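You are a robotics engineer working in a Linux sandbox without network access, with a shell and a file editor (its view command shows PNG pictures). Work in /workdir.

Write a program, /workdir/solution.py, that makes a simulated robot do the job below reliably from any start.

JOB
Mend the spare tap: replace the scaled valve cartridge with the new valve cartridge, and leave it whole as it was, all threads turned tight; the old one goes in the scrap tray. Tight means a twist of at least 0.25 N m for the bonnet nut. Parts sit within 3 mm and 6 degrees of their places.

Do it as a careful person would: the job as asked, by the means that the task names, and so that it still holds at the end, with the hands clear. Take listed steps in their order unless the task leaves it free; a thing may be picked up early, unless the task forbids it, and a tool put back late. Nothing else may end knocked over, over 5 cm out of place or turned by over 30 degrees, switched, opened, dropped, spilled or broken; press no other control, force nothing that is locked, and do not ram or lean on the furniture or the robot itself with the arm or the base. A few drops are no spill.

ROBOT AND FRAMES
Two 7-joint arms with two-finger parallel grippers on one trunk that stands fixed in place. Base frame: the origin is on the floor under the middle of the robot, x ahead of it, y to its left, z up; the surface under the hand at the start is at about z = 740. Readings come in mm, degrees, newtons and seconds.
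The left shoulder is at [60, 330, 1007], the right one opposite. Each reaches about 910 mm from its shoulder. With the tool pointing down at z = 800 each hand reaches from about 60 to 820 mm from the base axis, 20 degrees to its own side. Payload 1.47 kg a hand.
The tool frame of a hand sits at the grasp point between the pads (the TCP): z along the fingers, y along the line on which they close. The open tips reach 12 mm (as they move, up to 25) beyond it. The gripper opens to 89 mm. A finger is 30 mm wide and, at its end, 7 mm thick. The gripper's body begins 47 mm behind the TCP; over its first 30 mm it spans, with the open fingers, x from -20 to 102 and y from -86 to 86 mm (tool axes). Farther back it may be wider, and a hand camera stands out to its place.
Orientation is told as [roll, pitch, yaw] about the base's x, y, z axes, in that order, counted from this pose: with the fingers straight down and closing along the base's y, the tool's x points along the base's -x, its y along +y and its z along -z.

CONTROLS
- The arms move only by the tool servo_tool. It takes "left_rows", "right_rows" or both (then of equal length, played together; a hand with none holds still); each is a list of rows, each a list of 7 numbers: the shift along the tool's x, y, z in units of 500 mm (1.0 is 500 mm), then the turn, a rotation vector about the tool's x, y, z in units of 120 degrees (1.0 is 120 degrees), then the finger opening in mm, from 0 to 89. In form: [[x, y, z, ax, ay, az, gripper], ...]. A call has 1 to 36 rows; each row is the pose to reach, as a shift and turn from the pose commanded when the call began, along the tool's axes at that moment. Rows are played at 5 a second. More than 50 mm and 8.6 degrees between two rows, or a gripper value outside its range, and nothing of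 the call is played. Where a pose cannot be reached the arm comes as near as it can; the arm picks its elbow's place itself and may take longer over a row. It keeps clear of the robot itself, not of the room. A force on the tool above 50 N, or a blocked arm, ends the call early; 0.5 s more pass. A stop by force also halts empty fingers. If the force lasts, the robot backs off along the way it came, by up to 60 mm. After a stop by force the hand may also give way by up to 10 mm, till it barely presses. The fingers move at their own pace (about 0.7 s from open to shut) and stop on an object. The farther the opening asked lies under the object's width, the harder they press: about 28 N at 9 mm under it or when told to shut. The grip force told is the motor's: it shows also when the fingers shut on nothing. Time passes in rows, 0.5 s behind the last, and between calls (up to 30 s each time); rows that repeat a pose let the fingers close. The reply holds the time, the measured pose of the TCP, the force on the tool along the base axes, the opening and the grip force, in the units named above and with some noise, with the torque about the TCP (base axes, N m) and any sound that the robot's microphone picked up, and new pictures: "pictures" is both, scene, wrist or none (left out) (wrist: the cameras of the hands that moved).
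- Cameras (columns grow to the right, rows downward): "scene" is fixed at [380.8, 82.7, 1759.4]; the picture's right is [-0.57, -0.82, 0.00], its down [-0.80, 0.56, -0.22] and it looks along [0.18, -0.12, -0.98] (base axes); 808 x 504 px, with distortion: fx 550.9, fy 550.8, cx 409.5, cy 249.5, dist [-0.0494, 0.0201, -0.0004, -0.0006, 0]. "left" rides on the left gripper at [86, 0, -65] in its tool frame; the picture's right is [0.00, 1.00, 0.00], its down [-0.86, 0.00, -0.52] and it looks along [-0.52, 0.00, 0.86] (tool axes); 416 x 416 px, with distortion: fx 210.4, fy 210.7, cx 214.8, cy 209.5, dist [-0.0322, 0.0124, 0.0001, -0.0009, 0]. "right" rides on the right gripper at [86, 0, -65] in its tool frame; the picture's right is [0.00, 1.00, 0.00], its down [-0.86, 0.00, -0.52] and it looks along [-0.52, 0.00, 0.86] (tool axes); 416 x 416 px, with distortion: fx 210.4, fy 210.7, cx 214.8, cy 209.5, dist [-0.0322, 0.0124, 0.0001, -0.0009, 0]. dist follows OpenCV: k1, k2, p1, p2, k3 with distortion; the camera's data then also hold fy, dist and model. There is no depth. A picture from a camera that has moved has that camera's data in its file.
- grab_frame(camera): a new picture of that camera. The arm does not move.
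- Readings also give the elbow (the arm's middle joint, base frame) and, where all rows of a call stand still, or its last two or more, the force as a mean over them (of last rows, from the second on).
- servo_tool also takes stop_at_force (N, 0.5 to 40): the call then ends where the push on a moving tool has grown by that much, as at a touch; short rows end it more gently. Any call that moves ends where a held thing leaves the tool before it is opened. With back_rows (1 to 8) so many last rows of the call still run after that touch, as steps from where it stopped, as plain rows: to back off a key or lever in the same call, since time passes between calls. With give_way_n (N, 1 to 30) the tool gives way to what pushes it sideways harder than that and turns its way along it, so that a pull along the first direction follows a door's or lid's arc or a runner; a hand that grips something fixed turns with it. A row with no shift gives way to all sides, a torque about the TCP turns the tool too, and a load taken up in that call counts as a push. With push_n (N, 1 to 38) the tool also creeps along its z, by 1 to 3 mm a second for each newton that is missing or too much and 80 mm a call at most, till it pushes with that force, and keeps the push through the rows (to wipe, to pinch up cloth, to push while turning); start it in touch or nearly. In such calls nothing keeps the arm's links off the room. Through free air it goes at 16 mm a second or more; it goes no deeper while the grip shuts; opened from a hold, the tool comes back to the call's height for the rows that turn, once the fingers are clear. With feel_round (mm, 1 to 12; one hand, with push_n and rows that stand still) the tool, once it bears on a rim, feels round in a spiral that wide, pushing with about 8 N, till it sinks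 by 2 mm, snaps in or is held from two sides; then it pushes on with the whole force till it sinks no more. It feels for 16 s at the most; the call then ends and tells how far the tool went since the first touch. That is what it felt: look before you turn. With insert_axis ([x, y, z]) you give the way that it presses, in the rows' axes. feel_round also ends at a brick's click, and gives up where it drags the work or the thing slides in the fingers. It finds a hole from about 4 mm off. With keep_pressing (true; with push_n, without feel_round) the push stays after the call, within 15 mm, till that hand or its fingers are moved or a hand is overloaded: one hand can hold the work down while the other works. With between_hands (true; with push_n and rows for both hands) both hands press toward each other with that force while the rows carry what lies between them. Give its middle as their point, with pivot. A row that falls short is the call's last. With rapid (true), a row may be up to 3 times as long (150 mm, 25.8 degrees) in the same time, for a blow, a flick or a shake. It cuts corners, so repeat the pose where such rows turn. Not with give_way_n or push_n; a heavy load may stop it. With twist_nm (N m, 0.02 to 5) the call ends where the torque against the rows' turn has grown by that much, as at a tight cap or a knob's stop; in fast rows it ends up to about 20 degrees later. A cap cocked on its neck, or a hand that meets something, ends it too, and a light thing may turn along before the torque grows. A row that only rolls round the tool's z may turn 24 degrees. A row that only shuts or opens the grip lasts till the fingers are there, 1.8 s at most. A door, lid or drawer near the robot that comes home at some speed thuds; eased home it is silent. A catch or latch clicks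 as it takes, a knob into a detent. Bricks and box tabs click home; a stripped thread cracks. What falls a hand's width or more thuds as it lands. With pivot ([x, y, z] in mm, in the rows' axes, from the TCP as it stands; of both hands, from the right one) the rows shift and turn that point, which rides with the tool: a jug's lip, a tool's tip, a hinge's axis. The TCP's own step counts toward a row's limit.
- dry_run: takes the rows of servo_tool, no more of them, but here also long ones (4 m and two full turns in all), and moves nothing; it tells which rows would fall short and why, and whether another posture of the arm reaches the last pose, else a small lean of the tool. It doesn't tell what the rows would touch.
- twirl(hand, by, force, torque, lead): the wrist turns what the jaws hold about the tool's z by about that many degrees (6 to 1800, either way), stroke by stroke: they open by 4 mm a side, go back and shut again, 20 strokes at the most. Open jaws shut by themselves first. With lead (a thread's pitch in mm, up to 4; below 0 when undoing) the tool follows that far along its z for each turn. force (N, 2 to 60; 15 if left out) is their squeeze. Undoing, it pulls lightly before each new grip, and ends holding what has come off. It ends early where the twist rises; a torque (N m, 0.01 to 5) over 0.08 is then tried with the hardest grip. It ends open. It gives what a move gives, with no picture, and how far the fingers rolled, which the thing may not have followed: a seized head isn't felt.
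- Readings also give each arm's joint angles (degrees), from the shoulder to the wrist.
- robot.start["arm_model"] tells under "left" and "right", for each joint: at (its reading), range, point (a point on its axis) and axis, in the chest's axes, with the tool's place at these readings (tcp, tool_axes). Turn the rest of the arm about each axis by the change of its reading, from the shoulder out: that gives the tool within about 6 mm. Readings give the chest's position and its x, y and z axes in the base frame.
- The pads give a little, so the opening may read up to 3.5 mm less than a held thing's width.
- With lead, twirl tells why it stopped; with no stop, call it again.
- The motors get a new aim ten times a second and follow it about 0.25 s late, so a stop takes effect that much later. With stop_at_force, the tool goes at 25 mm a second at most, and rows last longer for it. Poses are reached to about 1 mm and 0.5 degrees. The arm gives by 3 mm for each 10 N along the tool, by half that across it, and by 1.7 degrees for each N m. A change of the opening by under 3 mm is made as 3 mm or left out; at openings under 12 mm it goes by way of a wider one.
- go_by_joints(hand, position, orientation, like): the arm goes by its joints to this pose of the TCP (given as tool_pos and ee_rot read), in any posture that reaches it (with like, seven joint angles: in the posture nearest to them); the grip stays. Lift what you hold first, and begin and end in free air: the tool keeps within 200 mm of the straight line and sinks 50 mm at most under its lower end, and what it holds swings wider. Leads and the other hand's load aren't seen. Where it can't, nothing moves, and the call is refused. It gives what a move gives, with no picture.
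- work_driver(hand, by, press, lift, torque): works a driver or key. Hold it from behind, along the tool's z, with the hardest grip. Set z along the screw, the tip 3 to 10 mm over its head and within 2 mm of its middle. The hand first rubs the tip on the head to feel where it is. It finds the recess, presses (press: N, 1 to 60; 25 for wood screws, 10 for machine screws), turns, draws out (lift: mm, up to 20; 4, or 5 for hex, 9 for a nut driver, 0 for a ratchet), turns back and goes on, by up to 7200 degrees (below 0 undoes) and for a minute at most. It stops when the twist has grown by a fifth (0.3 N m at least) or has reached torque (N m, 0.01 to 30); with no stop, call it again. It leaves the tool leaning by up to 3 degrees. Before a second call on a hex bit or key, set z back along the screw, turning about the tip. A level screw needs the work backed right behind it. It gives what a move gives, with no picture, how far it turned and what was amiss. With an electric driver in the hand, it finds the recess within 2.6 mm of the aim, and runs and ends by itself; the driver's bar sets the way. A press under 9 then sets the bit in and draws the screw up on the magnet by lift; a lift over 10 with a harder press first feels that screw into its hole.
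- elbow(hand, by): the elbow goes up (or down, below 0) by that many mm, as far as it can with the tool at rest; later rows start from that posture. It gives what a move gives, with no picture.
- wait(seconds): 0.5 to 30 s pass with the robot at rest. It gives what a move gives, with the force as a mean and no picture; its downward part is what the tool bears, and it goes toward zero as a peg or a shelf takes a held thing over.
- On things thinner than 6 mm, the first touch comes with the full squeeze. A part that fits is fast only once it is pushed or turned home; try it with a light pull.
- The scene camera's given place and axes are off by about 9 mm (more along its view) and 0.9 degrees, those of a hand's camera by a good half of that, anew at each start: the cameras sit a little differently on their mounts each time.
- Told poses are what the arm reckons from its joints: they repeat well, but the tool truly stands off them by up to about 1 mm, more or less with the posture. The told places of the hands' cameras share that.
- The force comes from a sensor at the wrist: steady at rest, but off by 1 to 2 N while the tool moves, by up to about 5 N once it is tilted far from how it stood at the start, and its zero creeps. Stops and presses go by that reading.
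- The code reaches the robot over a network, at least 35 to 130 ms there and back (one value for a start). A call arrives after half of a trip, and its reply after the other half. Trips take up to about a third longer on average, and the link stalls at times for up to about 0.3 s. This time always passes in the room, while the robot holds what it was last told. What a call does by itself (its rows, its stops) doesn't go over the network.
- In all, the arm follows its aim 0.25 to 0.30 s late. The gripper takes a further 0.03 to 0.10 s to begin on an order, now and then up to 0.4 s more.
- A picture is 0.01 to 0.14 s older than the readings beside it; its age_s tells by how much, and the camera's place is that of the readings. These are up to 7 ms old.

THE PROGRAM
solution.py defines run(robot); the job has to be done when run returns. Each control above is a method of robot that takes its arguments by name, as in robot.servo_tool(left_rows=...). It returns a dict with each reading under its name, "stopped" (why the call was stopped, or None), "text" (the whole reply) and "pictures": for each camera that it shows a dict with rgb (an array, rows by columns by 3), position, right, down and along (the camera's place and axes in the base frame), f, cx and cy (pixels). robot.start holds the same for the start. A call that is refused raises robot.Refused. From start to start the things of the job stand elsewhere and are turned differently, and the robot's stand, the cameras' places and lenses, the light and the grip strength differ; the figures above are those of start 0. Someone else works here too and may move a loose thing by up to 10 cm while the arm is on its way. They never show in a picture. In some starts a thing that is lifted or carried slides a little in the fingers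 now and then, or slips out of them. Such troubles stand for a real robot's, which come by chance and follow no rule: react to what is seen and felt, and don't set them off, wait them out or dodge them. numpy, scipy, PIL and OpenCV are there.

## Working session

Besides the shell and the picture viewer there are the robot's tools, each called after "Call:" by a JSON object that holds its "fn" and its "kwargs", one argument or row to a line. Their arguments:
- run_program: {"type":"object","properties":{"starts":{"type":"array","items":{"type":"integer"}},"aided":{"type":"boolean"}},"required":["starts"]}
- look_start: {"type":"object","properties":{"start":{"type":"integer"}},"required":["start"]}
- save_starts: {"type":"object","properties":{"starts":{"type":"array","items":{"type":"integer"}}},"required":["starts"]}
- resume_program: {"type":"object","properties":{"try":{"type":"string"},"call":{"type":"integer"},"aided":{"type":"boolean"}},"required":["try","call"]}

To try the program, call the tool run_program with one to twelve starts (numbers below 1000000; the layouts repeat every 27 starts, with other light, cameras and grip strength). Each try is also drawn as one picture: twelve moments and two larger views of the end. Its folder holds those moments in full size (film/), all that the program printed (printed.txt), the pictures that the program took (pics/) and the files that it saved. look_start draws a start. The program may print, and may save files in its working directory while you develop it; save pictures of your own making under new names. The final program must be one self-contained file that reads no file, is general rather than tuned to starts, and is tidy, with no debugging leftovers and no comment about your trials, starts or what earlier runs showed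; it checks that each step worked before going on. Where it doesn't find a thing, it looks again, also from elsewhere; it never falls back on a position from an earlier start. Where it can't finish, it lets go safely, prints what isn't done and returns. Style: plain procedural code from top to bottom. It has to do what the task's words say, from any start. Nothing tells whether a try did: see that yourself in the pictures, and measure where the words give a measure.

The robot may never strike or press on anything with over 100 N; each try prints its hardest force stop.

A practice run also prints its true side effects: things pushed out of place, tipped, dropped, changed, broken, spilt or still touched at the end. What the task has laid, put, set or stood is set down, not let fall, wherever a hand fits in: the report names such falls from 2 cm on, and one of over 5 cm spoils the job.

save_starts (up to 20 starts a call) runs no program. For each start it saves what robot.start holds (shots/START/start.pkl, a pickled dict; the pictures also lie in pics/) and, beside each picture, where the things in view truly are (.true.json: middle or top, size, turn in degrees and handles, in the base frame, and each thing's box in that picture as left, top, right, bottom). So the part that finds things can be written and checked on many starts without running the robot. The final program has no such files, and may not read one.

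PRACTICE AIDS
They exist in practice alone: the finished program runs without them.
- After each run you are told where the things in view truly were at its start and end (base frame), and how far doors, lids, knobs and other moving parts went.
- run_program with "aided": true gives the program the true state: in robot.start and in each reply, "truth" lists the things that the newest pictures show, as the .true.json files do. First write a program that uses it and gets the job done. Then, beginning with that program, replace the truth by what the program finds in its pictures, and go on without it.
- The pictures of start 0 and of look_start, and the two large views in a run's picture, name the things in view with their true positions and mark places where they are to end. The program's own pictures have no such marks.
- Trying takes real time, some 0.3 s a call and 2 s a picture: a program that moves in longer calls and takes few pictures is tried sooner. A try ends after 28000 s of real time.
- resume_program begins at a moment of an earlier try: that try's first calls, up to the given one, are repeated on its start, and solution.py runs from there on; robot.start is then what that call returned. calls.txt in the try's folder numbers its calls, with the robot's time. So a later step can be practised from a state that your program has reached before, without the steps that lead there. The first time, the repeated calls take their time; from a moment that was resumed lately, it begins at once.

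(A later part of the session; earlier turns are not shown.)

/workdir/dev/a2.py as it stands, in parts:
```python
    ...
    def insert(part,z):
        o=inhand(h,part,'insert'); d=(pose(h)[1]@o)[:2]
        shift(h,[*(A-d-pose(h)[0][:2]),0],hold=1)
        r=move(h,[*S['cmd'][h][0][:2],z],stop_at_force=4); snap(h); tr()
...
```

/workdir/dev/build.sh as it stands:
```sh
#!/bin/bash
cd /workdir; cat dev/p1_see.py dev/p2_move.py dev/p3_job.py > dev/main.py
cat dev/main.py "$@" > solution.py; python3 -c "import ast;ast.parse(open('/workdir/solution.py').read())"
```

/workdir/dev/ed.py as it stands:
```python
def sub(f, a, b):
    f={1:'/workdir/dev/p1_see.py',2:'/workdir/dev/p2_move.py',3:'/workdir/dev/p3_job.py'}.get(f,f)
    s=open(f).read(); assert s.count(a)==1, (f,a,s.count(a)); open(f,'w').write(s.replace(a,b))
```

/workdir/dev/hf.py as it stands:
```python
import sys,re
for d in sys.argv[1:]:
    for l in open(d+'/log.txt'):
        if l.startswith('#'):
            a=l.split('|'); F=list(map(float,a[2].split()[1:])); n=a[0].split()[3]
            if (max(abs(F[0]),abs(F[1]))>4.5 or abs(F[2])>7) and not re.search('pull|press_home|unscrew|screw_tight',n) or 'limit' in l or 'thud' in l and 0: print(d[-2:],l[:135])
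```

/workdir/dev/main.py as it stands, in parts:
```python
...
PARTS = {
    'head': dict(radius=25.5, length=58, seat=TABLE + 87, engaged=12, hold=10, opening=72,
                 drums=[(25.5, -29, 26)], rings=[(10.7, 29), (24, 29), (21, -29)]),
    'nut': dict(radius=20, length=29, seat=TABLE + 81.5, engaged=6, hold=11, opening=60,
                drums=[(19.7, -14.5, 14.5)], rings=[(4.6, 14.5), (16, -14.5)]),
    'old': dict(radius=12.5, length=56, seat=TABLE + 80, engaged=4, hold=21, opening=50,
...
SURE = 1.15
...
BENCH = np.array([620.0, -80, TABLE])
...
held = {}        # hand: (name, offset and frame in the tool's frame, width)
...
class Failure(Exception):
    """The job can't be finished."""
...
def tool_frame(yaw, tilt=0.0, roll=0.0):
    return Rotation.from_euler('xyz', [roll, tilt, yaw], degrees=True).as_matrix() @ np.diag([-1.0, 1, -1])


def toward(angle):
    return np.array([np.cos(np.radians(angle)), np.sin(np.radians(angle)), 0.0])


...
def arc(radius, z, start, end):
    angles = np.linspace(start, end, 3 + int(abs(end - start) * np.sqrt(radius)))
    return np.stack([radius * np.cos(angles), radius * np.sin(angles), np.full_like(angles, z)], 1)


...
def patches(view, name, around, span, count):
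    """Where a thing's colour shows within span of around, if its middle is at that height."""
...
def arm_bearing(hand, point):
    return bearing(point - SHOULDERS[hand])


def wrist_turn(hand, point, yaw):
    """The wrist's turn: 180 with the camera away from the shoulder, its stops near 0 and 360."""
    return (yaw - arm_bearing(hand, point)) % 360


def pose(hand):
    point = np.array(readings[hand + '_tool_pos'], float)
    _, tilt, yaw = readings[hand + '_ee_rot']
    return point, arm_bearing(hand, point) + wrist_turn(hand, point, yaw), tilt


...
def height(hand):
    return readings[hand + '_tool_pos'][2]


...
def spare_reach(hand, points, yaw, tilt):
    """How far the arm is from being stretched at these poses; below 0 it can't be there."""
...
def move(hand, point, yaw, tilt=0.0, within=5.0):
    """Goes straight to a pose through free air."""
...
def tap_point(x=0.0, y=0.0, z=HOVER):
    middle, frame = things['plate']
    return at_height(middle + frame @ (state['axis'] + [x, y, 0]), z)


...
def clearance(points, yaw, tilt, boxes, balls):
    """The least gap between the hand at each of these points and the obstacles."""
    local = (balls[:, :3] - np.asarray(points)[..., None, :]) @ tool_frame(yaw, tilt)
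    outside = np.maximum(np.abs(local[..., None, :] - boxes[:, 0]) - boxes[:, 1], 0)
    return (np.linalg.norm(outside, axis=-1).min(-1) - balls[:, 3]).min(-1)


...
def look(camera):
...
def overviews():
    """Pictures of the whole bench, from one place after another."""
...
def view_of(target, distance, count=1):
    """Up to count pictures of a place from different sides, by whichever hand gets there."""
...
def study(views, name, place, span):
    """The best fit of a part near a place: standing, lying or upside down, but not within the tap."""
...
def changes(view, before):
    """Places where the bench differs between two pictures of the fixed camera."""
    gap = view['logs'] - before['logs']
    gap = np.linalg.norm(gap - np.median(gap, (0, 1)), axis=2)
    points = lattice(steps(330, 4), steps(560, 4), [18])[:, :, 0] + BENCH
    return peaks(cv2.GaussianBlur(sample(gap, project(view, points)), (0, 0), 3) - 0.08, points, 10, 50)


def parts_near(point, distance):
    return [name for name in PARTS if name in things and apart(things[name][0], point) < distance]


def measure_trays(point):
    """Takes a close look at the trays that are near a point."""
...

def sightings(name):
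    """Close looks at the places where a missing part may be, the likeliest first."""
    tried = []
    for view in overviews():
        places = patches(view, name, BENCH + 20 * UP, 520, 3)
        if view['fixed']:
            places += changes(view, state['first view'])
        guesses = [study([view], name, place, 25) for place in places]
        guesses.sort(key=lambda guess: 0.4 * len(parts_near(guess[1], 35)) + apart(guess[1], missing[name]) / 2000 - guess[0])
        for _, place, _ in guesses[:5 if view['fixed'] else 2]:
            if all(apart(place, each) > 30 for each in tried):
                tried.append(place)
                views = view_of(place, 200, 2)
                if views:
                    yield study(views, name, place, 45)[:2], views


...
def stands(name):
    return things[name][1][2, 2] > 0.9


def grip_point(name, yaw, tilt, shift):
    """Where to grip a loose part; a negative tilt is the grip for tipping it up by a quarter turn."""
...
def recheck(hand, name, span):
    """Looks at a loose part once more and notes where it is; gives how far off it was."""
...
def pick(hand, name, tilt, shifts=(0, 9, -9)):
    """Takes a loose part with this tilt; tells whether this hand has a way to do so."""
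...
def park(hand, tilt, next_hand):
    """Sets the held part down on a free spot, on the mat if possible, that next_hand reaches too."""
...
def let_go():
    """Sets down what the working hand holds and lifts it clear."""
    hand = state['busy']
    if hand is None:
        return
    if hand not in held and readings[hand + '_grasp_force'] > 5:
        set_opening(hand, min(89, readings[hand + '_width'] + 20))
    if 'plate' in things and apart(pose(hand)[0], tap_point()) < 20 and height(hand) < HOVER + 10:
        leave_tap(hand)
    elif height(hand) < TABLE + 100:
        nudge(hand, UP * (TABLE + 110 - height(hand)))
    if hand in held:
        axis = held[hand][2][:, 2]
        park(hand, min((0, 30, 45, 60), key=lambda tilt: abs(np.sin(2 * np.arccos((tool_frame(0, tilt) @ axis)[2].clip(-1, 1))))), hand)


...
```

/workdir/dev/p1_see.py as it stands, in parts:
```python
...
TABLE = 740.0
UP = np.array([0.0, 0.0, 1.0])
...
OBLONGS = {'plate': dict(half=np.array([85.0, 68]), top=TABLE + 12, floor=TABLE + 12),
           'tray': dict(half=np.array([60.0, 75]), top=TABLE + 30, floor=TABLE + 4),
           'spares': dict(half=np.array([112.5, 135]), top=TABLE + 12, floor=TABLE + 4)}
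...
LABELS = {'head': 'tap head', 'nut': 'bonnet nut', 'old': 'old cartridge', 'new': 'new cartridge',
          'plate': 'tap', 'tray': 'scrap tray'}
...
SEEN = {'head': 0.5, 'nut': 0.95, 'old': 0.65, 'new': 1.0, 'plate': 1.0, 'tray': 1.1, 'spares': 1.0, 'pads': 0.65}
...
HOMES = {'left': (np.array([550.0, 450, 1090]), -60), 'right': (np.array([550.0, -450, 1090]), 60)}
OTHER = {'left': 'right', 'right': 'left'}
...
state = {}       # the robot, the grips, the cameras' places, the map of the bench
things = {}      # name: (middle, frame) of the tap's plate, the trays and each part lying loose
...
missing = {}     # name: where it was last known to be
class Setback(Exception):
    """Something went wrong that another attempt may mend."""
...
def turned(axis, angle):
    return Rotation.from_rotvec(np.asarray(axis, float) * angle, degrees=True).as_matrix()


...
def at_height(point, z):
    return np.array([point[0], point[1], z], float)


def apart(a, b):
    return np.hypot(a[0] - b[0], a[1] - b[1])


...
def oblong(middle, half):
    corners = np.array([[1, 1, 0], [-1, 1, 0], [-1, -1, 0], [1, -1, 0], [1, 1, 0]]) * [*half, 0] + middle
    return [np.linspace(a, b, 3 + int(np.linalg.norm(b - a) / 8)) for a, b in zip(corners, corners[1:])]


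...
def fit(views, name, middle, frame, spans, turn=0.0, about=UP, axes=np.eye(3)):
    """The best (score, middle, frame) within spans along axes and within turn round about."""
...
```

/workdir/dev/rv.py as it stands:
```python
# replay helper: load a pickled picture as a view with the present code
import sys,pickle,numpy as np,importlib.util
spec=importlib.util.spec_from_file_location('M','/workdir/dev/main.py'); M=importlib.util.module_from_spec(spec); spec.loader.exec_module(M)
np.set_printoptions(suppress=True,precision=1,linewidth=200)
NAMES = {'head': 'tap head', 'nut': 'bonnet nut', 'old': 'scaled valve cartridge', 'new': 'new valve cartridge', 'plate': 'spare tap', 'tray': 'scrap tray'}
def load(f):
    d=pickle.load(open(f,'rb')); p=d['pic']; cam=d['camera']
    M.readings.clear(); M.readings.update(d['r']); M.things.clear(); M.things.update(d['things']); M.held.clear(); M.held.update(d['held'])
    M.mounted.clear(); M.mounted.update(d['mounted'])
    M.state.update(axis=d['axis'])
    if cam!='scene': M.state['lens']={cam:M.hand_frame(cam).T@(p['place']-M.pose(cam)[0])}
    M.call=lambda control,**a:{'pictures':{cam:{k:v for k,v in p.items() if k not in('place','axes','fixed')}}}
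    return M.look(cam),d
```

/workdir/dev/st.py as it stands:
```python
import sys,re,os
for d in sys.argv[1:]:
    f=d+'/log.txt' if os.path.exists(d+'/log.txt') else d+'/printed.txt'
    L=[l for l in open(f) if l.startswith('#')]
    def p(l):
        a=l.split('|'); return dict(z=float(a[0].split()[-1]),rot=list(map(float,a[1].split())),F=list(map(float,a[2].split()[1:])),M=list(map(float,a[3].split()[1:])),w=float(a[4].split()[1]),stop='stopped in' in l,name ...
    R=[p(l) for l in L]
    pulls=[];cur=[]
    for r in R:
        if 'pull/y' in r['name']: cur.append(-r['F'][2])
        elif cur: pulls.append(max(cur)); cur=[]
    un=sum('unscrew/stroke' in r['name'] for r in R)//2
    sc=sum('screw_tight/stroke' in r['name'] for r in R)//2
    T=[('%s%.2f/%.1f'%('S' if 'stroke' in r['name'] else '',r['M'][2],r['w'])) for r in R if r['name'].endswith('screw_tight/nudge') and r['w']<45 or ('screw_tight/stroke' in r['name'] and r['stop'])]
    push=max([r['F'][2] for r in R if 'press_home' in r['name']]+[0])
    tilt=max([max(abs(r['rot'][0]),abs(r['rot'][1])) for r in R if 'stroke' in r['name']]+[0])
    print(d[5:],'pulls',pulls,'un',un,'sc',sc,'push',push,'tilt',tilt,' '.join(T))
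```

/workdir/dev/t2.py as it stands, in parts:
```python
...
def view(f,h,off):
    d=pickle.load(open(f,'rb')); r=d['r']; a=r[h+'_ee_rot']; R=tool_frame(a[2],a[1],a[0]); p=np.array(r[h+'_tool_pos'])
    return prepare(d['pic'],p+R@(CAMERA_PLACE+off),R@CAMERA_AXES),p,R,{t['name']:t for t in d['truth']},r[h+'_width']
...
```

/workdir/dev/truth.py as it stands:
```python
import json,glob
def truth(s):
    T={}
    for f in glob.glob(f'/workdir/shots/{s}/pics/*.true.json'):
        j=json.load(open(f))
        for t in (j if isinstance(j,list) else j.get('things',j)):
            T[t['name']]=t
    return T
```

```bash
cd /workdir/dev; cat > /tmp/edit1.py <<'EOF'
import sys; sys.path.insert(0,'/workdir/dev')
from ed import sub
sub(1, """        border, marks = [], oblong([30, -47.5, 0], [31.5, 8.5]) if name == 'plate' else []
        for line in oblong(np.zeros(3), OBLONGS[name]['half']):
            side_shows = (eye - line.mean(0)) @ line.mean(0) > 0
            border.append(line - side_shows * (OBLONGS[name]['top'] - TABLE) * UP)
        return border, marks
""", """        label = oblong([30, -47.5, 0], [31.5, 8.5]) if name == 'plate' else []
        return oblong(np.zeros(3), OBLONGS[name]['half']), label
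""")
sub(1, "FINGER_TIP = 25\n", "FINGER_TIP = 25\nTIPPING = -30    # a grip with this tilt tips a part up by a quarter turn when the tilt goes to 60\n")

# 2: recheck both ways for the nut
sub(3, """    before, frame = things[name]
    score, middle, frame = fit([look(hand)], name, before, frame, [span, span, 0], 0 if abs(frame[2, 2]) > 0.5 else 15)
    if score < SEEN[name] * (1.8 if name == 'head' and stands(name) else 0.85):
        missing[name] = things.pop(name)[0]
        raise Setback(f'the {LABELS[name]} is not where it was')
    things[name] = middle, frame
    return apart(before, middle)
""", """    view, (before, frame) = look(hand), things[name]
    on_end = abs(frame[2, 2]) > 0.5
    score, middle, frame = fit([view], name, before, frame, [span, span, 0], 0 if on_end else 15)
    if score < SEEN[name] * (1.8 if name == 'head' and stands(name) else 0.85):
        missing[name] = things.pop(name)[0]
        raise Setback(f'the {LABELS[name]} is not where it was')
    things[name] = middle, frame
    if name == 'nut' and on_end and height(hand) > middle[2] + 50:
        flipped = fit([view], name, middle, frame @ turned([0, 1, 0], 180), [6, 6, 0])
        if flipped[0] > score + 0.04:
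            things[name] = flipped[1:]
            raise Setback('the bonnet nut stands the other way up')
    return apart(before, middle)
""")
# 3
sub(3, """        recheck(hand, name, 6)
        move(hand, at_height(grip_point(name, *grip), height(hand)), yaw, tilt, within=1)
""", """        recheck(hand, name, 6)
""")
# 4
sub(3, '''    """The hand that works on the tap: the right one unless only the left one reaches."""
    reach = {hand: spare_reach(hand, tap_point(), 0, 0) for hand in HOMES}
    return 'right' if reach['right'] > 0 or reach['right'] > reach['left'] else 'left'
''', '''    """The hand that works on the tap: the same as before, unless only the other one reaches it."""
    own, other = (spare_reach(hand, tap_point(), 0, 0) for hand in (state['worker'], OTHER[state['worker']]))
    if own < 0 and other > own + 10:
        state['worker'] = OTHER[state['worker']]
    return state['worker']
''')
sub(3, "state.update(robot=robot, busy=None, axis", "state.update(robot=robot, busy=None, worker='right', axis")
# 5
sub(3, '''    """Where to grip a loose part; a negative tilt is the grip for tipping it up by a quarter turn."""''', '''    """Where to grip a loose part, by shift from its middle toward the yaw."""''')
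sub(3, "    if tilt < 0:\n        shift -=", "    if tilt == TIPPING:\n        shift -=")
sub(3, "[180] if tilt < 0 else", "[180] if tilt == TIPPING else")
sub(3, """    tilts = (0, 30, 45) if name == 'old' or stands(name) else (-30, 0, 30, 45)
    for tilt, hand in itertools.product(tilts, (next_hand, OTHER[next_hand])):
        if pick(hand, name, tilt):
            return park(hand, 60 if tilt < 0 else tilt, next_hand)
""", """    tilts = [TIPPING] * (name != 'old' and not stands(name)) + [0, 30, 45, -25, 60]
    for tilt, hand in itertools.product(tilts, (next_hand, OTHER[next_hand])):
        if pick(hand, name, tilt):
            return park(hand, 60 if tilt == TIPPING else tilt, next_hand)
""")
sub(3, "tipping it toward upright if asked and possible", "tipping it toward upright if needed and possible")
EOF
python3 /tmp/edit1.py; cat t6.py
```

```text
import glob,sys,time,re,collections; sys.path.insert(0,'dev')
from rv import *
from truth import truth
rng=np.random.default_rng(0); UP=M.UP
C=collections.Counter(); bad=[]
gp0=M.grip_point
def gp(name,yaw,tilt,shift):
    p=gp0(name,yaw,abs(tilt),shift); return p
for n in range(260):
    s=n%27; T=truth(s); t=T['spare tap']; R=M.turned(UP,t['yaw'])
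    A=M.at_height(t['centre'],752)+R@[-30.3,-6.3,0]
    M.things.clear(); M.things['plate']=(A+R@M.PLATE_MIDDLE,R); M.state.update(axis=-M.PLATE_MIDDLE,missed=[])
    sc=T.get('scrap tray') or T['scrap']; M.things['tray']=(M.at_height(sc.get('centre',sc.get('top')),770),M.turned(UP,sc['yaw']))
    name=rng.choice(['head','nut','new']); P=M.PARTS[name]
    while True:
        p=A+R@[rng.uniform(-90,150),rng.uniform(-100,110),0]
        lying=rng.random()<(0.9 if name=='new' else .5)
        F=M.turned(UP,rng.uniform(0,360))@M.turned([0,1,0],90) if lying else np.eye(3)
        p=M.at_height(p,M.floor_at(p)+(P['radius'] if lying else P['length']/2))
        B=M.obstacles(); L=(B[:,:3]-p)@F
        d=np.hypot(np.maximum(np.hypot(L[:,0],L[:,1])-P['radius'],0),np.maximum(abs(L[:,2])-P['length']/2,0))-B[:,3]
        if d.min()>-0.1: break
    M.things[name]=(p,F); M.grip_point=gp
    got=None
    for tilt in (0,30,45,-30.01,-45,60,-60):
        for hand in ('right','left'):
            import types
            if tilt<0:
                # ordinary grip with a backward lean
                ok=False
                for yaw in (np.arange(0,360,15) if not lying else M.bearing(F[:,2])+np.array([0,90,180,270])):
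                    for sh in (0,9,-9):
                        way=gp(name,yaw,tilt,sh)+np.outer([0,15,35,65],UP)
                        if M.clearance(way,yaw,tilt,M.hand_boxes(M.grip_width(name,F,yaw)+15),M.obstacles(name)).min()>0 and M.spare_reach(hand,way,yaw,tilt).min()>0 and 25<M.wrist_turn(hand,p,yaw)<335: ok=True
            else: ok=M.choose_grip(hand,name,tilt,(0,9,-9))
            if ok and got is None: got=tilt
        if got is not None: break
    on=M.lies_in('plate',p)
    C[on,got]+=1
    if got is None: bad.append((name,'L' if lying else 'S',tuple(np.round((R.T@(p-A))[:2]).astype(int).tolist())))
print(sorted(C.items(),key=str)); print([(str(a),b,c) for a,b,c in bad])
```

```bash
cd /workdir/dev; cat > /tmp/edit2.py <<'EOF'
import sys; sys.path.insert(0,'/workdir/dev')
from ed import sub
s=open('/workdir/dev/p2_move.py').read()
i=s.index('def sightings(name):')
s=s[:i]+'''def sightings(view, name, tried):
    """Close looks at the places of an overview where a missing part may be, the likeliest first."""
    changed = changes(view, state['first view']) if view['fixed'] else []
    guesses = [study([view], name, place, 25) for place in patches(view, name, BENCH + 20 * UP, 520, 3) + changed]
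    guesses.sort(key=lambda guess: 0.4 * len(parts_near(guess[1], 35)) + apart(guess[1], missing[name]) / 2000 - guess[0])
    found = []
    for _, place, _ in guesses[:5 if view['fixed'] else 2]:
        views = view_of(place, 200, 2) if all(apart(place, each) > 30 for each in tried) else []
        if not views:
            continue
        tried.append(place)
        score, middle, _ = study(views, name, place, 45)
        least = SEEN[name] if any(apart(middle, each) < 35 for each in changed) else 1.0
        if score > (SURE if parts_near(middle, 30) else least):
            found.append((score, middle, views))
        if score > SURE:
            break
    return found


def locate(name):
    """Finds a part that has been moved or has fallen, and how it lies."""
    tried = []
    found = next(filter(None, (sightings(view, name, tried) for view in overviews())), None)
    if found is None:
        raise Failure(f'the {LABELS[name]} was not found')
    _, place, views = max(found, key=lambda sighting: sighting[0])
    for other in parts_near(place, PARTS[name]['radius'] + 12):
        missing[other] = things.pop(other)[0]
    measure_trays(place)
    things[name] = study(views, name, place, 25)[1:]
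    del missing[name]
'''
open('/workdir/dev/p2_move.py','w').write(s)
sub(3,"    if name == 'nut' and on_end and height(hand) > middle[2] + 50:", "    if name == 'nut' and on_end and height(hand) > middle[2] + 50 and abs(pose(hand)[2]) < 5:")
sub(3, """        axis = held[hand][2][:, 2]
        park(hand, min((0, 30, 45, 60), key=lambda tilt: abs(np.sin(2 * np.arccos((tool_frame(0, tilt) @ axis)[2].clip(-1, 1))))), hand)
""", """        steepness = {tilt: abs(tool_frame(0, tilt) @ held[hand][2])[2, 2] for tilt in (0, 30, 45, 60, -25)}
        park(hand, next((tilt for tilt, steep in steepness.items() if not 0.04 < steep < 0.999), 0), hand)
""")
sub(3, '''    """Sets down what the working hand holds and lifts it clear."""''', '''    """Lifts the working hand clear and sets down what it holds, standing or lying flat."""''')
EOF
python3 /tmp/edit2.py; ./build.sh dev/hooks.py; awk 'length>120{print FILENAME": "FNR": "length}' main.py
```

```text
main.py: 175: 126
main.py: 446: 123
main.py: 525: 126
main.py: 637: 122
main.py: 701: 126
main.py: 702: 127
main.py: 1045: 123
```

```bash
cd /workdir/dev; cat > /tmp/edit3.py <<'EOF'
import sys; sys.path.insert(0,'/workdir/dev')
from ed import sub
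sub(1, """            near, far = arc(radius, z, facing - half, facing + half), arc(radius, z, facing + half, facing + 2 * np.pi - half)
            if seen:
                lines.append(far)
            if half > 0 and (radius > 5 or z > low):
                (marks if seen else lines).append(near)
""", """            if seen:
                lines.append(arc(radius, z, facing + half, facing + 2 * np.pi - half))
            if half > 0 and (radius > 5 or z > low):
                (marks if seen else lines).append(arc(radius, z, facing - half, facing + half))
""")
sub(2, """        if any(spare_reach(hand, *each) < 0 or not 12 < each[1] - arm_bearing(hand, each[0]) < 348 for each in poses[:-1]):
            return -99
""", """        for each in poses[:-1]:
            if spare_reach(hand, *each) < 0 or not 12 < each[1] - arm_bearing(hand, each[0]) < 348:
                return -99
""")
sub(2, """        places = patches(view, name, at_height(around, OBLONGS['spares']['floor'] + PARTS[name]['length'] / 2), span, 4)
        fits = [fit([view], name, place, np.eye(3), [15, 15, 0]) for place in places if apart(place, things['plate'][0]) > 90]
""", """        standing = at_height(around, OBLONGS['spares']['floor'] + PARTS[name]['length'] / 2)
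        places = [place for place in patches(view, name, standing, span, 4) if apart(place, things['plate'][0]) > 90]
        fits = [fit([view], name, place, np.eye(3), [15, 15, 0]) for place in places]
""")
sub(2, """    guesses = [study([view], name, place, 25) for place in patches(view, name, BENCH + 20 * UP, 520, 3) + changed]
    guesses.sort(key=lambda guess: 0.4 * len(parts_near(guess[1], 35)) + apart(guess[1], missing[name]) / 2000 - guess[0])
    found = []
    for _, place, _ in guesses[:5 if view['fixed'] else 2]:
""", """    guesses = [study([view], name, place, 25) for place in patches(view, name, BENCH + 20 * UP, 520, 3) + changed]
    doubts = [0.4 * len(parts_near(place, 35)) + apart(place, missing[name]) / 2000 - score
              for score, place, _ in guesses]
    found = []
    for index in np.argsort(doubts)[:5 if view['fixed'] else 2]:
        place = guesses[index][1]
""")
sub(3, """        failed = any(apart(place, middle) < 10 and abs(toward(yaw) @ toward(angle)) > 0.9 for place, angle in state['missed'])
        if gap > 0 and not failed and spare_reach(hand, way, yaw, tilt).min() > 0 and 25 < wrist_turn(hand, middle, yaw) < 335:
""", """        reached = spare_reach(hand, way, yaw, tilt).min() > 0 and 25 < wrist_turn(hand, middle, yaw) < 335
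        failed = any(apart(place, middle) < 10 and abs(toward(yaw) @ toward(angle)) > 0.9
                     for place, angle in state['missed'])
        if gap > 0 and reached and not failed:
""")
sub(3, """        spot = middle - nearer * toward(arm)
        way = spot + np.outer([35, 110], UP)
        if spare_reach(hand, way, arm + turn, tilt).min() > 5 and clearance(way, arm + turn, tilt, boxes, balls).min() > 3:
            return spot, arm + turn, tilt
""", """        spot, yaw = middle - nearer * toward(arm), arm + turn
        way = spot + np.outer([35, 110], UP)
        if spare_reach(hand, way, yaw, tilt).min() > 5 and clearance(way, yaw, tilt, boxes, balls).min() > 3:
            return spot, yaw, tilt
""")
EOF
python3 /tmp/edit3.py; ./build.sh dev/hooks.py; awk 'length>120{print FILENAME": "FNR": "length}' main.py
```

```text
(no output)
```

Call:
{"fn": "run_program", "kwargs": {
  "starts": [11,18,19,20,21,22,23,24,25,26],
  "aided": true
}}

```text
start 11: the program ran to its end; ended at 540 s after 304 calls; force stops 0; side effects: none; picture: runs/021_start11/film.png
truly, at the start (base frame, mm): spare tap middle [679.0, 31.0, 845.0], turned -109.0 degrees; new valve cartridge middle [727.0, -220.0, 772.0], turned 105.0 degrees; tap head middle [683.0, 61.0, 827.0], turned -109.0 degrees; scrap top [819.0, 284.0, 744.0], turned -88.0 degrees
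truly, at the end (base frame, mm): spare tap middle [679.0, 31.0, 845.0], turned -109.0 degrees; bonnet nut middle [683.0, 62.0, 822.0], turned -88.0 degrees; tap head middle [683.0, 62.0, 827.0], turned -109.0 degrees; scaled valve cartridge middle [815.0, 279.0, 772.0], turned -71.0 degrees; scrap top [819.0, 284.0, 744.0], turned -88.0 degrees; red tea towel middle [786.0, 476.0, 762.0], its own corners [[826.0, 458.0, 741.0], [881.0, 389.0, 784.0], [726.0, 451.0, 741.0], [786.0, 593.0, 741.0]], 21% lying open
[#104] Setback: the bonnet nut slipped out of the fingers.

start 18: the program ran to its end; ended at 471 s after 284 calls; force stops 0; side effects: none; picture: runs/021_start18/film.png
truly, at the start (base frame, mm): spare tap middle [621.0, -177.0, 845.0], turned -74.0 degrees; new valve cartridge middle [700.0, -375.0, 772.0], turned 90.0 degrees; tap head middle [607.0, -150.0, 827.0], turned -74.0 degrees; scrap top [714.0, 107.0, 744.0], turned -82.0 degrees; spares tray middle [730.0, -405.0, 746.0], turned -90.0 degrees
truly, at the end (base frame, mm): spare tap middle [621.0, -177.0, 845.0], turned -74.0 degrees; bonnet nut middle [607.0, -150.0, 822.0], turned -65.0 degrees; tap head middle [607.0, -150.0, 827.0], turned -75.0 degrees; scaled valve cartridge middle [711.0, 106.0, 772.0], turned -144.0 degrees; scrap top [714.0, 107.0, 744.0], turned -82.0 degrees; spares tray middle [730.0, -405.0, 746.0], turned -90.0 degrees; red tea towel middle [736.0, 326.0, 762.0], its own corners [[776.0, 308.0, 741.0], [831.0, 239.0, 784.0], [676.0, 301.0, 741.0], [737.0, 443.0, 741.0]], 21% lying open

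start 19: the program ran to its end; ended at 499 s after 296 calls; force stops 0; side effects: none; picture: runs/021_start19/film.png
truly, at the start (base frame, mm): spare tap middle [585.0, -4.0, 845.0], turned -102.0 degrees; new valve cartridge middle [673.0, -279.0, 772.0], turned 95.0 degrees; tap head middle [585.0, 27.0, 827.0], turned -102.0 degrees; scrap top [747.0, 209.0, 744.0], turned -118.0 degrees
truly, at the end (base frame, mm): spare tap middle [585.0, -4.0, 845.0], turned -102.0 degrees; tap head middle [585.0, 27.0, 827.0], turned -103.0 degrees; scaled valve cartridge middle [745.0, 204.0, 772.0], turned 139.0 degrees; scrap top [747.0, 209.0, 744.0], turned -118.0 degrees; red tea towel middle [736.0, 426.0, 762.0], its own corners [[776.0, 408.0, 741.0], [831.0, 339.0, 784.0], [676.0, 401.0, 741.0], [736.0, 543.0, 741.0]], 21% lying open; spares tray middle [706.0, -306.0, 746.0], turned -85.0 degrees

start 20: the program ran to its end; ended at 473 s after 288 calls; force stops 0; side effects: none; picture: runs/021_start20/film.png
truly, at the start (base frame, mm): spare tap middle [601.0, 73.0, 845.0], turned -92.0 degrees; new valve cartridge middle [634.0, -224.0, 772.0], turned 78.0 degrees; tap head middle [596.0, 103.0, 827.0], turned -92.0 degrees; scrap top [617.0, 268.0, 744.0], turned -78.0 degrees
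truly, at the end (base frame, mm): spare tap middle [601.0, 73.0, 845.0], turned -92.0 degrees; bonnet nut middle [595.0, 103.0, 822.0], turned -75.0 degrees; tap head middle [595.0, 103.0, 827.0], turned -92.0 degrees; scaled valve cartridge middle [615.0, 267.0, 772.0], turned 174.0 degrees; scrap top [617.0, 268.0, 744.0], turned -78.0 degrees; red tea towel middle [686.0, 476.0, 762.0], its own corners [[726.0, 458.0, 741.0], [781.0, 389.0, 784.0], [626.0, 451.0, 741.0], [686.0, 593.0, 741.0]], 21% lying open; scrap tray middle [617.0, 268.0, 755.0], turned -78.0 degrees; spares tray middle [657.0, -259.0, 746.0], turned -102.0 degrees

start 21: the program ran to its end; ended at 518 s after 298 calls; force stops 0; side effects: none; picture: runs/021_start21/film.png
truly, at the start (base frame, mm): spare tap middle [626.0, -120.0, 845.0], turned -103.0 degrees; new valve cartridge middle [624.0, -375.0, 772.0], turned 91.0 degrees; tap head middle [626.0, -90.0, 827.0], turned -103.0 degrees; scrap top [671.0, 79.0, 744.0], turned -78.0 degrees; spares tray middle [654.0, -404.0, 746.0], turned -89.0 degrees
truly, at the end (base frame, mm): spare tap middle [626.0, -120.0, 845.0], turned -103.0 degrees; bonnet nut middle [626.0, -89.0, 822.0], turned -95.0 degrees; tap head middle [626.0, -89.0, 827.0], turned -104.0 degrees; scaled valve cartridge middle [669.0, 73.0, 772.0], turned 157.0 degrees; scrap top [671.0, 79.0, 744.0], turned -78.0 degrees; spares tray middle [654.0, -404.0, 746.0], turned -89.0 degrees; red tea towel middle [686.0, 326.0, 762.0], its own corners [[726.0, 308.0, 741.0], [781.0, 239.0, 784.0], [626.0, 301.0, 741.0], [687.0, 443.0, 741.0]], 21% lying open

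start 22: the program ran to its end; ended at 504 s after 288 calls; force stops 0; side effects: none; picture: runs/021_start22/film.png
truly, at the start (base frame, mm): spare tap middle [628.0, -3.0, 845.0], turned -66.0 degrees; new valve cartridge middle [676.0, -264.0, 772.0], turned 86.0 degrees; tap head middle [610.0, 22.0, 827.0], turned -66.0 degrees; scrap top [838.0, 192.0, 744.0], turned -95.0 degrees
truly, at the end (base frame, mm): spare tap middle [628.0, -3.0, 845.0], turned -66.0 degrees; tap head middle [610.0, 22.0, 827.0], turned -65.0 degrees; scaled valve cartridge middle [833.0, 187.0, 772.0], turned -26.0 degrees; scrap top [838.0, 192.0, 744.0], turned -95.0 degrees; red tea towel middle [736.0, 425.0, 762.0], its own corners [[777.0, 407.0, 741.0], [831.0, 338.0, 784.0], [676.0, 401.0, 741.0], [737.0, 542.0, 741.0]], 21% lying open; spares tray middle [703.0, -296.0, 746.0], turned -94.0 degrees

start 23: the program ran to its end; ended at 464 s after 277 calls; force stops 0; side effects: none; picture: runs/021_start23/film.png
truly, at the start (base frame, mm): spare tap middle [616.0, -180.0, 845.0], turned -40.0 degrees; new valve cartridge middle [643.0, -419.0, 772.0], turned 100.0 degrees; tap head middle [589.0, -165.0, 827.0], turned -40.0 degrees; scrap top [681.0, 51.0, 744.0], turned -65.0 degrees
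truly, at the end (base frame, mm): spare tap middle [616.0, -180.0, 845.0], turned -41.0 degrees; new valve cartridge middle [589.0, -165.0, 820.0], turned 101.0 degrees; tap head middle [589.0, -165.0, 827.0], turned -40.0 degrees; scaled valve cartridge middle [662.0, 34.0, 772.0], turned -149.0 degrees; scrap top [681.0, 51.0, 744.0], turned -65.0 degrees; spares tray middle [677.0, -443.0, 746.0], turned -79.0 degrees; red tea towel middle [686.0, 276.0, 762.0], its own corners [[726.0, 258.0, 741.0], [781.0, 189.0, 784.0], [626.0, 251.0, 741.0], [687.0, 393.0, 741.0]], 21% lying open

start 24: the program ran to its end; ended at 464 s after 288 calls; force stops 0; side effects: none; picture: runs/021_start24/film.png
truly, at the start (base frame, mm): spare tap middle [700.0, -138.0, 845.0], turned -101.0 degrees; new valve cartridge middle [627.0, -368.0, 772.0], turned 88.0 degrees; tap head middle [699.0, -107.0, 827.0], turned -101.0 degrees; scrap top [678.0, 120.0, 744.0], turned -90.0 degrees; scrap tray middle [678.0, 120.0, 755.0], turned -90.0 degrees; red tea towel middle [686.0, 326.0, 762.0], its own corners [[726.0, 308.0, 741.0], [781.0, 239.0, 784.0], [626.0, 301.0, 741.0], [687.0, 443.0, 741.0]], 21% lying open
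truly, at the end (base frame, mm): spare tap middle [700.0, -138.0, 845.0], turned -101.0 degrees; tap head middle [699.0, -107.0, 827.0], turned -100.0 degrees; scaled valve cartridge middle [679.0, 121.0, 772.0], turned 162.0 degrees; scrap top [678.0, 120.0, 744.0], turned -90.0 degrees; spares tray middle [656.0, -399.0, 746.0], turned -92.0 degrees; red tea towel middle [686.0, 326.0, 762.0], its own corners [[726.0, 308.0, 741.0], [781.0, 239.0, 784.0], [626.0, 301.0, 741.0], [687.0, 443.0, 741.0]], 21% lying open

start 25: the program ran to its end; ended at 479 s after 286 calls; force stops 0; side effects: none; picture: runs/021_start25/film.png
truly, at the start (base frame, mm): spare tap middle [519.0, -23.0, 845.0], turned -84.0 degrees; new valve cartridge middle [589.0, -275.0, 772.0], turned 84.0 degrees; tap head middle [509.0, 6.0, 827.0], turned -84.0 degrees; scrap top [592.0, 214.0, 744.0], turned -69.0 degrees; scrap tray middle [592.0, 214.0, 755.0], turned -69.0 degrees
truly, at the end (base frame, mm): spare tap middle [518.0, -23.0, 845.0], turned -84.0 degrees; bonnet nut middle [509.0, 6.0, 822.0], turned -47.0 degrees; tap head middle [509.0, 6.0, 827.0], turned -83.0 degrees; scaled valve cartridge middle [591.0, 215.0, 772.0], turned -163.0 degrees; scrap top [592.0, 214.0, 744.0], turned -69.0 degrees; red tea towel middle [636.0, 426.0, 762.0], its own corners [[676.0, 408.0, 741.0], [731.0, 338.0, 784.0], [576.0, 401.0, 741.0], [636.0, 543.0, 741.0]], 21% lying open; spares tray middle [616.0, -308.0, 746.0], turned -96.0 degrees; scrap tray middle [592.0, 214.0, 755.0], turned -69.0 degrees

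start 26: the program ran to its end; ended at 504 s after 285 calls; force stops 0; side effects: none; picture: runs/021_start26/film.png
truly, at the start (base frame, mm): spare tap middle [548.0, -3.0, 845.0], turned -57.0 degrees; new valve cartridge middle [585.0, -275.0, 772.0], turned 90.0 degrees; tap head middle [526.0, 19.0, 827.0], turned -57.0 degrees; scrap top [713.0, 221.0, 744.0], turned -126.0 degrees
truly, at the end (base frame, mm): spare tap middle [548.0, -3.0, 845.0], turned -56.0 degrees; tap head middle [526.0, 19.0, 827.0], turned -57.0 degrees; scaled valve cartridge middle [709.0, 220.0, 772.0], turned 140.0 degrees; scrap top [713.0, 221.0, 744.0], turned -126.0 degrees; red tea towel middle [636.0, 426.0, 762.0], its own corners [[676.0, 408.0, 741.0], [731.0, 338.0, 784.0], [576.0, 401.0, 741.0], [636.0, 543.0, 741.0]], 21% lying open; spares tray middle [615.0, -305.0, 746.0], turned -90.0 degrees; scrap tray middle [713.0, 221.0, 755.0], turned -126.0 degrees
```

```bash
cd /workdir; python3 dev/st.py runs/021_* 2>&1 | tail -30; python3 dev/hf.py runs/021_* | tail -20
```

```text
021_start11 pulls [15.2, 1.0, 8.4] un 11 sc 11 push 21.7 tilt 1.0 S-0.20/38.8 0.26/38.8 0.38/38.8 0.39/38.8 0.48/38.8
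021_start18 pulls [6.3, 1.5, 13.4] un 11 sc 11 push 16.0 tilt 0.3 S-0.16/39.9 0.27/39.9 0.37/39.9 0.27/39.6 0.20/39.6 0.20/39.6 0.09/39.3 0.06/38.7 0.28/38.4 0.41/38.7
021_start19 pulls [12.9, 1.7, 9.6] un 11 sc 11 push 21.4 tilt 0.3 S-0.19/39.9 0.22/39.9 0.18/39.9 0.34/39.9 0.31/39.9 0.23/39.6 0.21/39.6 0.15/39.6 0.14/39.3 0.11/38.9 0.37/38.3 0.53/38.9
021_start20 pulls [12.8, 1.4, 9.8] un 11 sc 11 push 16.8 tilt 0.4 S-0.15/38.7 0.20/38.7 0.25/38.4 0.39/38.4 0.36/38.7 0.37/38.7 0.68/38.7
021_start21 pulls [17.5, 1.2, 13.0] un 11 sc 11 push 21.9 tilt 0.4 S-0.04/40.0 0.02/40.0 0.08/40.0 0.25/40.0 0.21/39.6 0.06/39.6 0.25/39.6 0.13/39.3 0.08/38.7 0.23/38.7 0.41/38.4
021_start22 pulls [13.4, 1.4, 10.1] un 12 sc 11 push 22.5 tilt 0.8 S-0.21/38.7 0.22/38.7 0.40/38.7
021_start23 pulls [8.4, 0.9, 6.1] un 13 sc 13 push 18.4 tilt 0.4 S-0.04/39.2 0.01/39.2 0.09/38.8 -0.04/38.8 0.23/38.8 0.22/38.4 0.39/38.4 0.44/38.8
021_start24 pulls [14.2, 1.2, 6.5] un 11 sc 11 push 19.5 tilt 0.5 S-0.15/38.8 0.10/38.8 0.25/38.4 0.34/38.4 0.28/38.8 0.29/38.8 0.39/38.8
021_start25 pulls [10.9, 1.9, 6.9] un 11 sc 11 push 15.2 tilt 0.3 S-0.08/39.9 0.10/39.9 0.30/39.9 0.27/39.5 0.23/39.5 -0.01/39.5 0.16/39.5 0.38/39.2 0.46/39.2
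021_start26 pulls [8.9, 1.4, 6.4] un 11 sc 11 push 14.3 tilt 0.6 S-0.14/40.0 0.19/40.0 0.21/40.0 0.25/40.0 0.24/39.6 0.14/39.6 0.10/39.6 0.14/39.2 0.08/38.8 0.22/38.8 0.31/38.8 0.44/38.8
```

View /workdir/runs/021_start11/film.png

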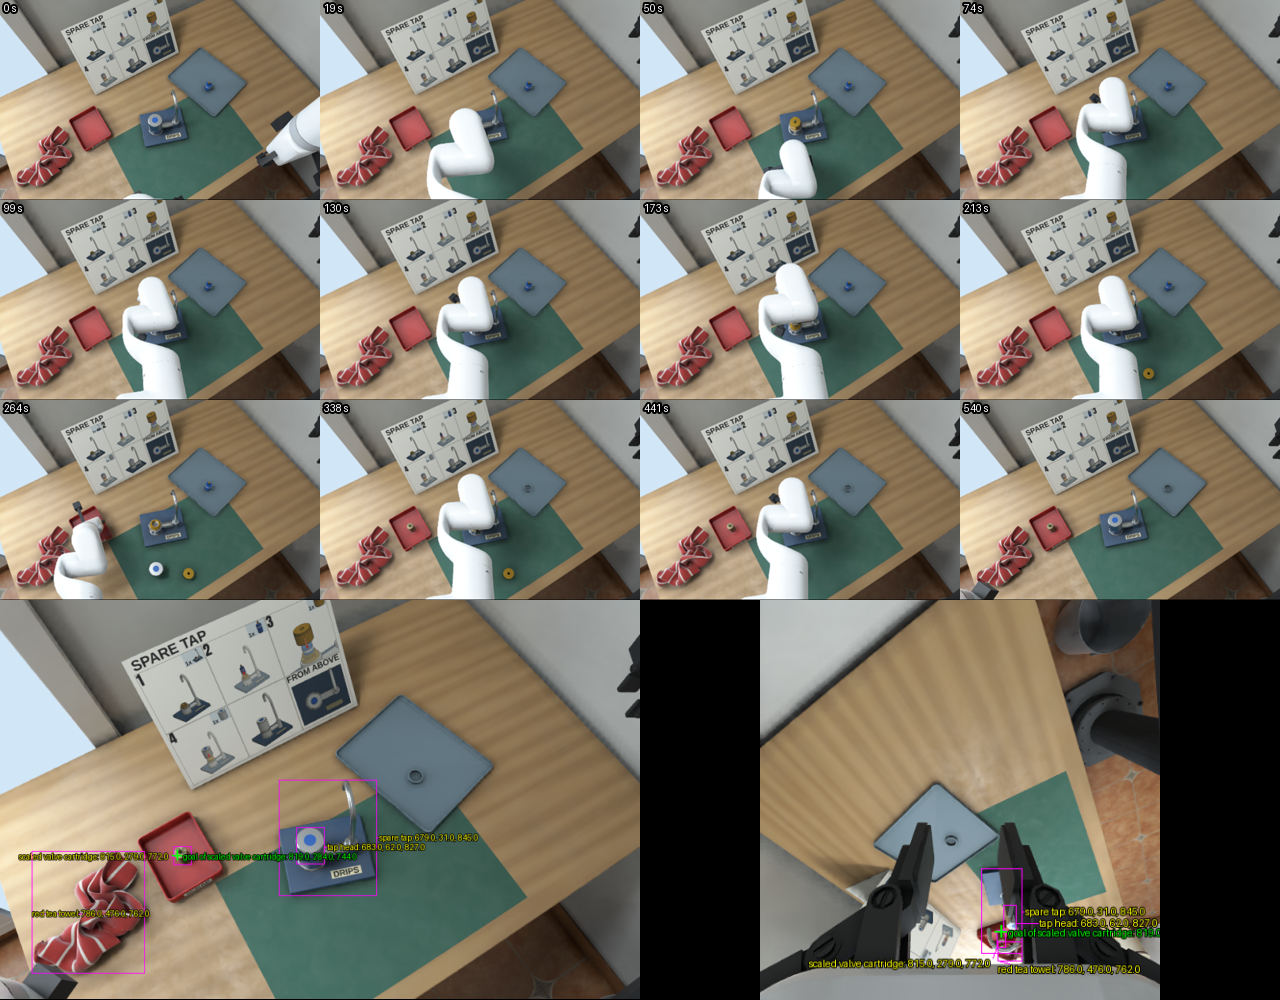

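```bash
cd /workdir; ls runs/021_start18 | head -50; ls runs/021_start18/pics | head -50; cat dev/mont.py; cat dev/st.py
```

```text
001_scene_survey.pkl
002_left_survey-calibrate.pkl
003_right_survey-calibrate.pkl
004_right_extract-visit_tap-see_tap.pkl
005_right_extract-visit_tap-see_tap.pkl
006_right_park-set_down-recheck.pkl
007_right_extract-visit_tap-see_tap.pkl
008_right_extract-visit_tap-see_tap.pkl
009_right_park-set_down-recheck.pkl
010_right_extract-visit_tap-see_tap.pkl
011_right_extract-visit_tap-see_tap.pkl
012_right_park-set_down-recheck.pkl
013_left_scrap-pick-recheck.pkl
014_left_scrap-pick-recheck.pkl
015_left_scrap-put_in_tray.pkl
016_left_put_in_tray-set_down-recheck.pkl
017_right_fetch-pick-recheck.pkl
018_right_fetch-pick-recheck.pkl
019_right_fetch-pick-recheck.pkl
020_right_put_on-visit_tap-see_tap.pkl
021_right_put_on-visit_tap-see_tap.pkl
022_right_fetch-pick-recheck.pkl
023_right_fetch-pick-recheck.pkl
024_right_put_on-visit_tap-see_tap.pkl
025_right_put_on-visit_tap-see_tap.pkl
026_right_fetch-pick-recheck.pkl
027_right_fetch-pick-recheck.pkl
028_right_put_on-visit_tap-see_tap.pkl
029_right_put_on-visit_tap-see_tap.pkl
calls.txt
film
film.png
log.txt
pics
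printed.txt
solution.py
000_left.json
000_left.png
000_right.json
000_right.png
000_scene.json
000_scene.png
006_scene.json
006_scene.png
007_left.json
007_left.png
008_right.json
008_right.png
013_right.json
013_right.png
015_right.json
015_right.png
038_right.json
038_right.png
042_right.json
042_right.png
044_right.json
044_right.png
133_right.json
133_right.png
136_right.json
136_right.png
138_right.json
138_right.png
160_right.json
160_right.png
168_left.json
168_left.png
172_left.json
172_left.png
178_left.json
178_left.png
184_left.json
184_left.png
190_right.json
190_right.png
192_right.json
192_right.png
196_right.json
196_right.png
201_right.json
201_right.png
203_right.json
203_right.png
226_right.json
226_right.png
import sys,cv2,numpy as np,pickle
# usage: mont.py out scale cols file[:x0,y0,x1,y1] ...
out,sc,cols=sys.argv[1],float(sys.argv[2]),int(sys.argv[3])
ims=[]
for a in sys.argv[4:]:
    f,*c=a.split(':')
    im=pickle.load(open(f,'rb'))['pic']['rgb'][...,::-1] if f.endswith('.pkl') else cv2.imread(f)
    if c:
        x0,y0,x1,y1=map(int,c[0].split(',')); im=im[y0:y1,x0:x1]
    im=cv2.resize(np.ascontiguousarray(im),None,fx=sc,fy=sc,interpolation=cv2.INTER_CUBIC if sc>1 else cv2.INTER_AREA)
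    cv2.putText(im,'/'.join(f.split('/')[-3:]).replace('pics/','').replace('runs/','')[-34:],(3,14),0,0.45,(0,255,255),1)
    ims.append(im)
H=max(i.shape[0] for i in ims);W=max(i.shape[1] for i in ims)
ims=[cv2.copyMakeBorder(i,0,H-i.shape[0],0,W-i.shape[1],0) for i in ims]
while len(ims)%cols: ims.append(np.zeros_like(ims[0]))
cv2.imwrite(out,np.vstack([np.hstack(ims[i:i+cols]) for i in range(0,len(ims),cols)]))
import sys,re,os
for d in sys.argv[1:]:
    f=d+'/log.txt' if os.path.exists(d+'/log.txt') else d+'/printed.txt'
    L=[l for l in open(f) if l.startswith('#')]
    def p(l):
        a=l.split('|'); return dict(z=float(a[0].split()[-1]),rot=list(map(float,a[1].split())),F=list(map(float,a[2].split()[1:])),M=list(map(float,a[3].split()[1:])),w=float(a[4].split()[1]),stop='stopped in' in l,name=a[0].split()[3])
    R=[p(l) for l in L]
    pulls=[];cur=[]
    for r in R:
        if 'pull/y' in r['name']: cur.append(-r['F'][2])
        elif cur: pulls.append(max(cur)); cur=[]
    un=sum('unscrew/stroke' in r['name'] for r in R)//2
    sc=sum('screw_tight/stroke' in r['name'] for r in R)//2
    T=[('%s%.2f/%.1f'%('S' if 'stroke' in r['name'] else '',r['M'][2],r['w'])) for r in R if r['name'].endswith('screw_tight/nudge') and r['w']<45 or ('screw_tight/stroke' in r['name'] and r['stop'])]
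    push=max([r['F'][2] for r in R if 'press_home' in r['name']]+[0])
    tilt=max([max(abs(r['rot'][0]),abs(r['rot'][1])) for r in R if 'stroke' in r['name']]+[0])
    print(d[5:],'pulls',pulls,'un',un,'sc',sc,'push',push,'tilt',tilt,' '.join(T))
```

```bash
cd /workdir; R=runs/021_start18; python3 dev/mont.py /tmp/m.png 2.4 3 $R/011_right_extract-visit_tap-see_tap.pkl:130,110,300,290 $R/018_right_fetch-pick-recheck.pkl:130,110,300,290 $R/019_right_fetch-pick-recheck.pkl:130,110,300,290 $R/021_right_put_on-visit_tap-see_tap.pkl:130,110,300,290 $R/025_right_put_on-visit_tap-see_tap.pkl:130,110,300,290 $R/014_left_scrap-pick-recheck.pkl:130,110,300,290; python3 dev/mont.py /tmp/m2.png 3.5 1 runs/021_start11/pics/000_scene.png:140,0,480,250
```

```text
(no output)
```

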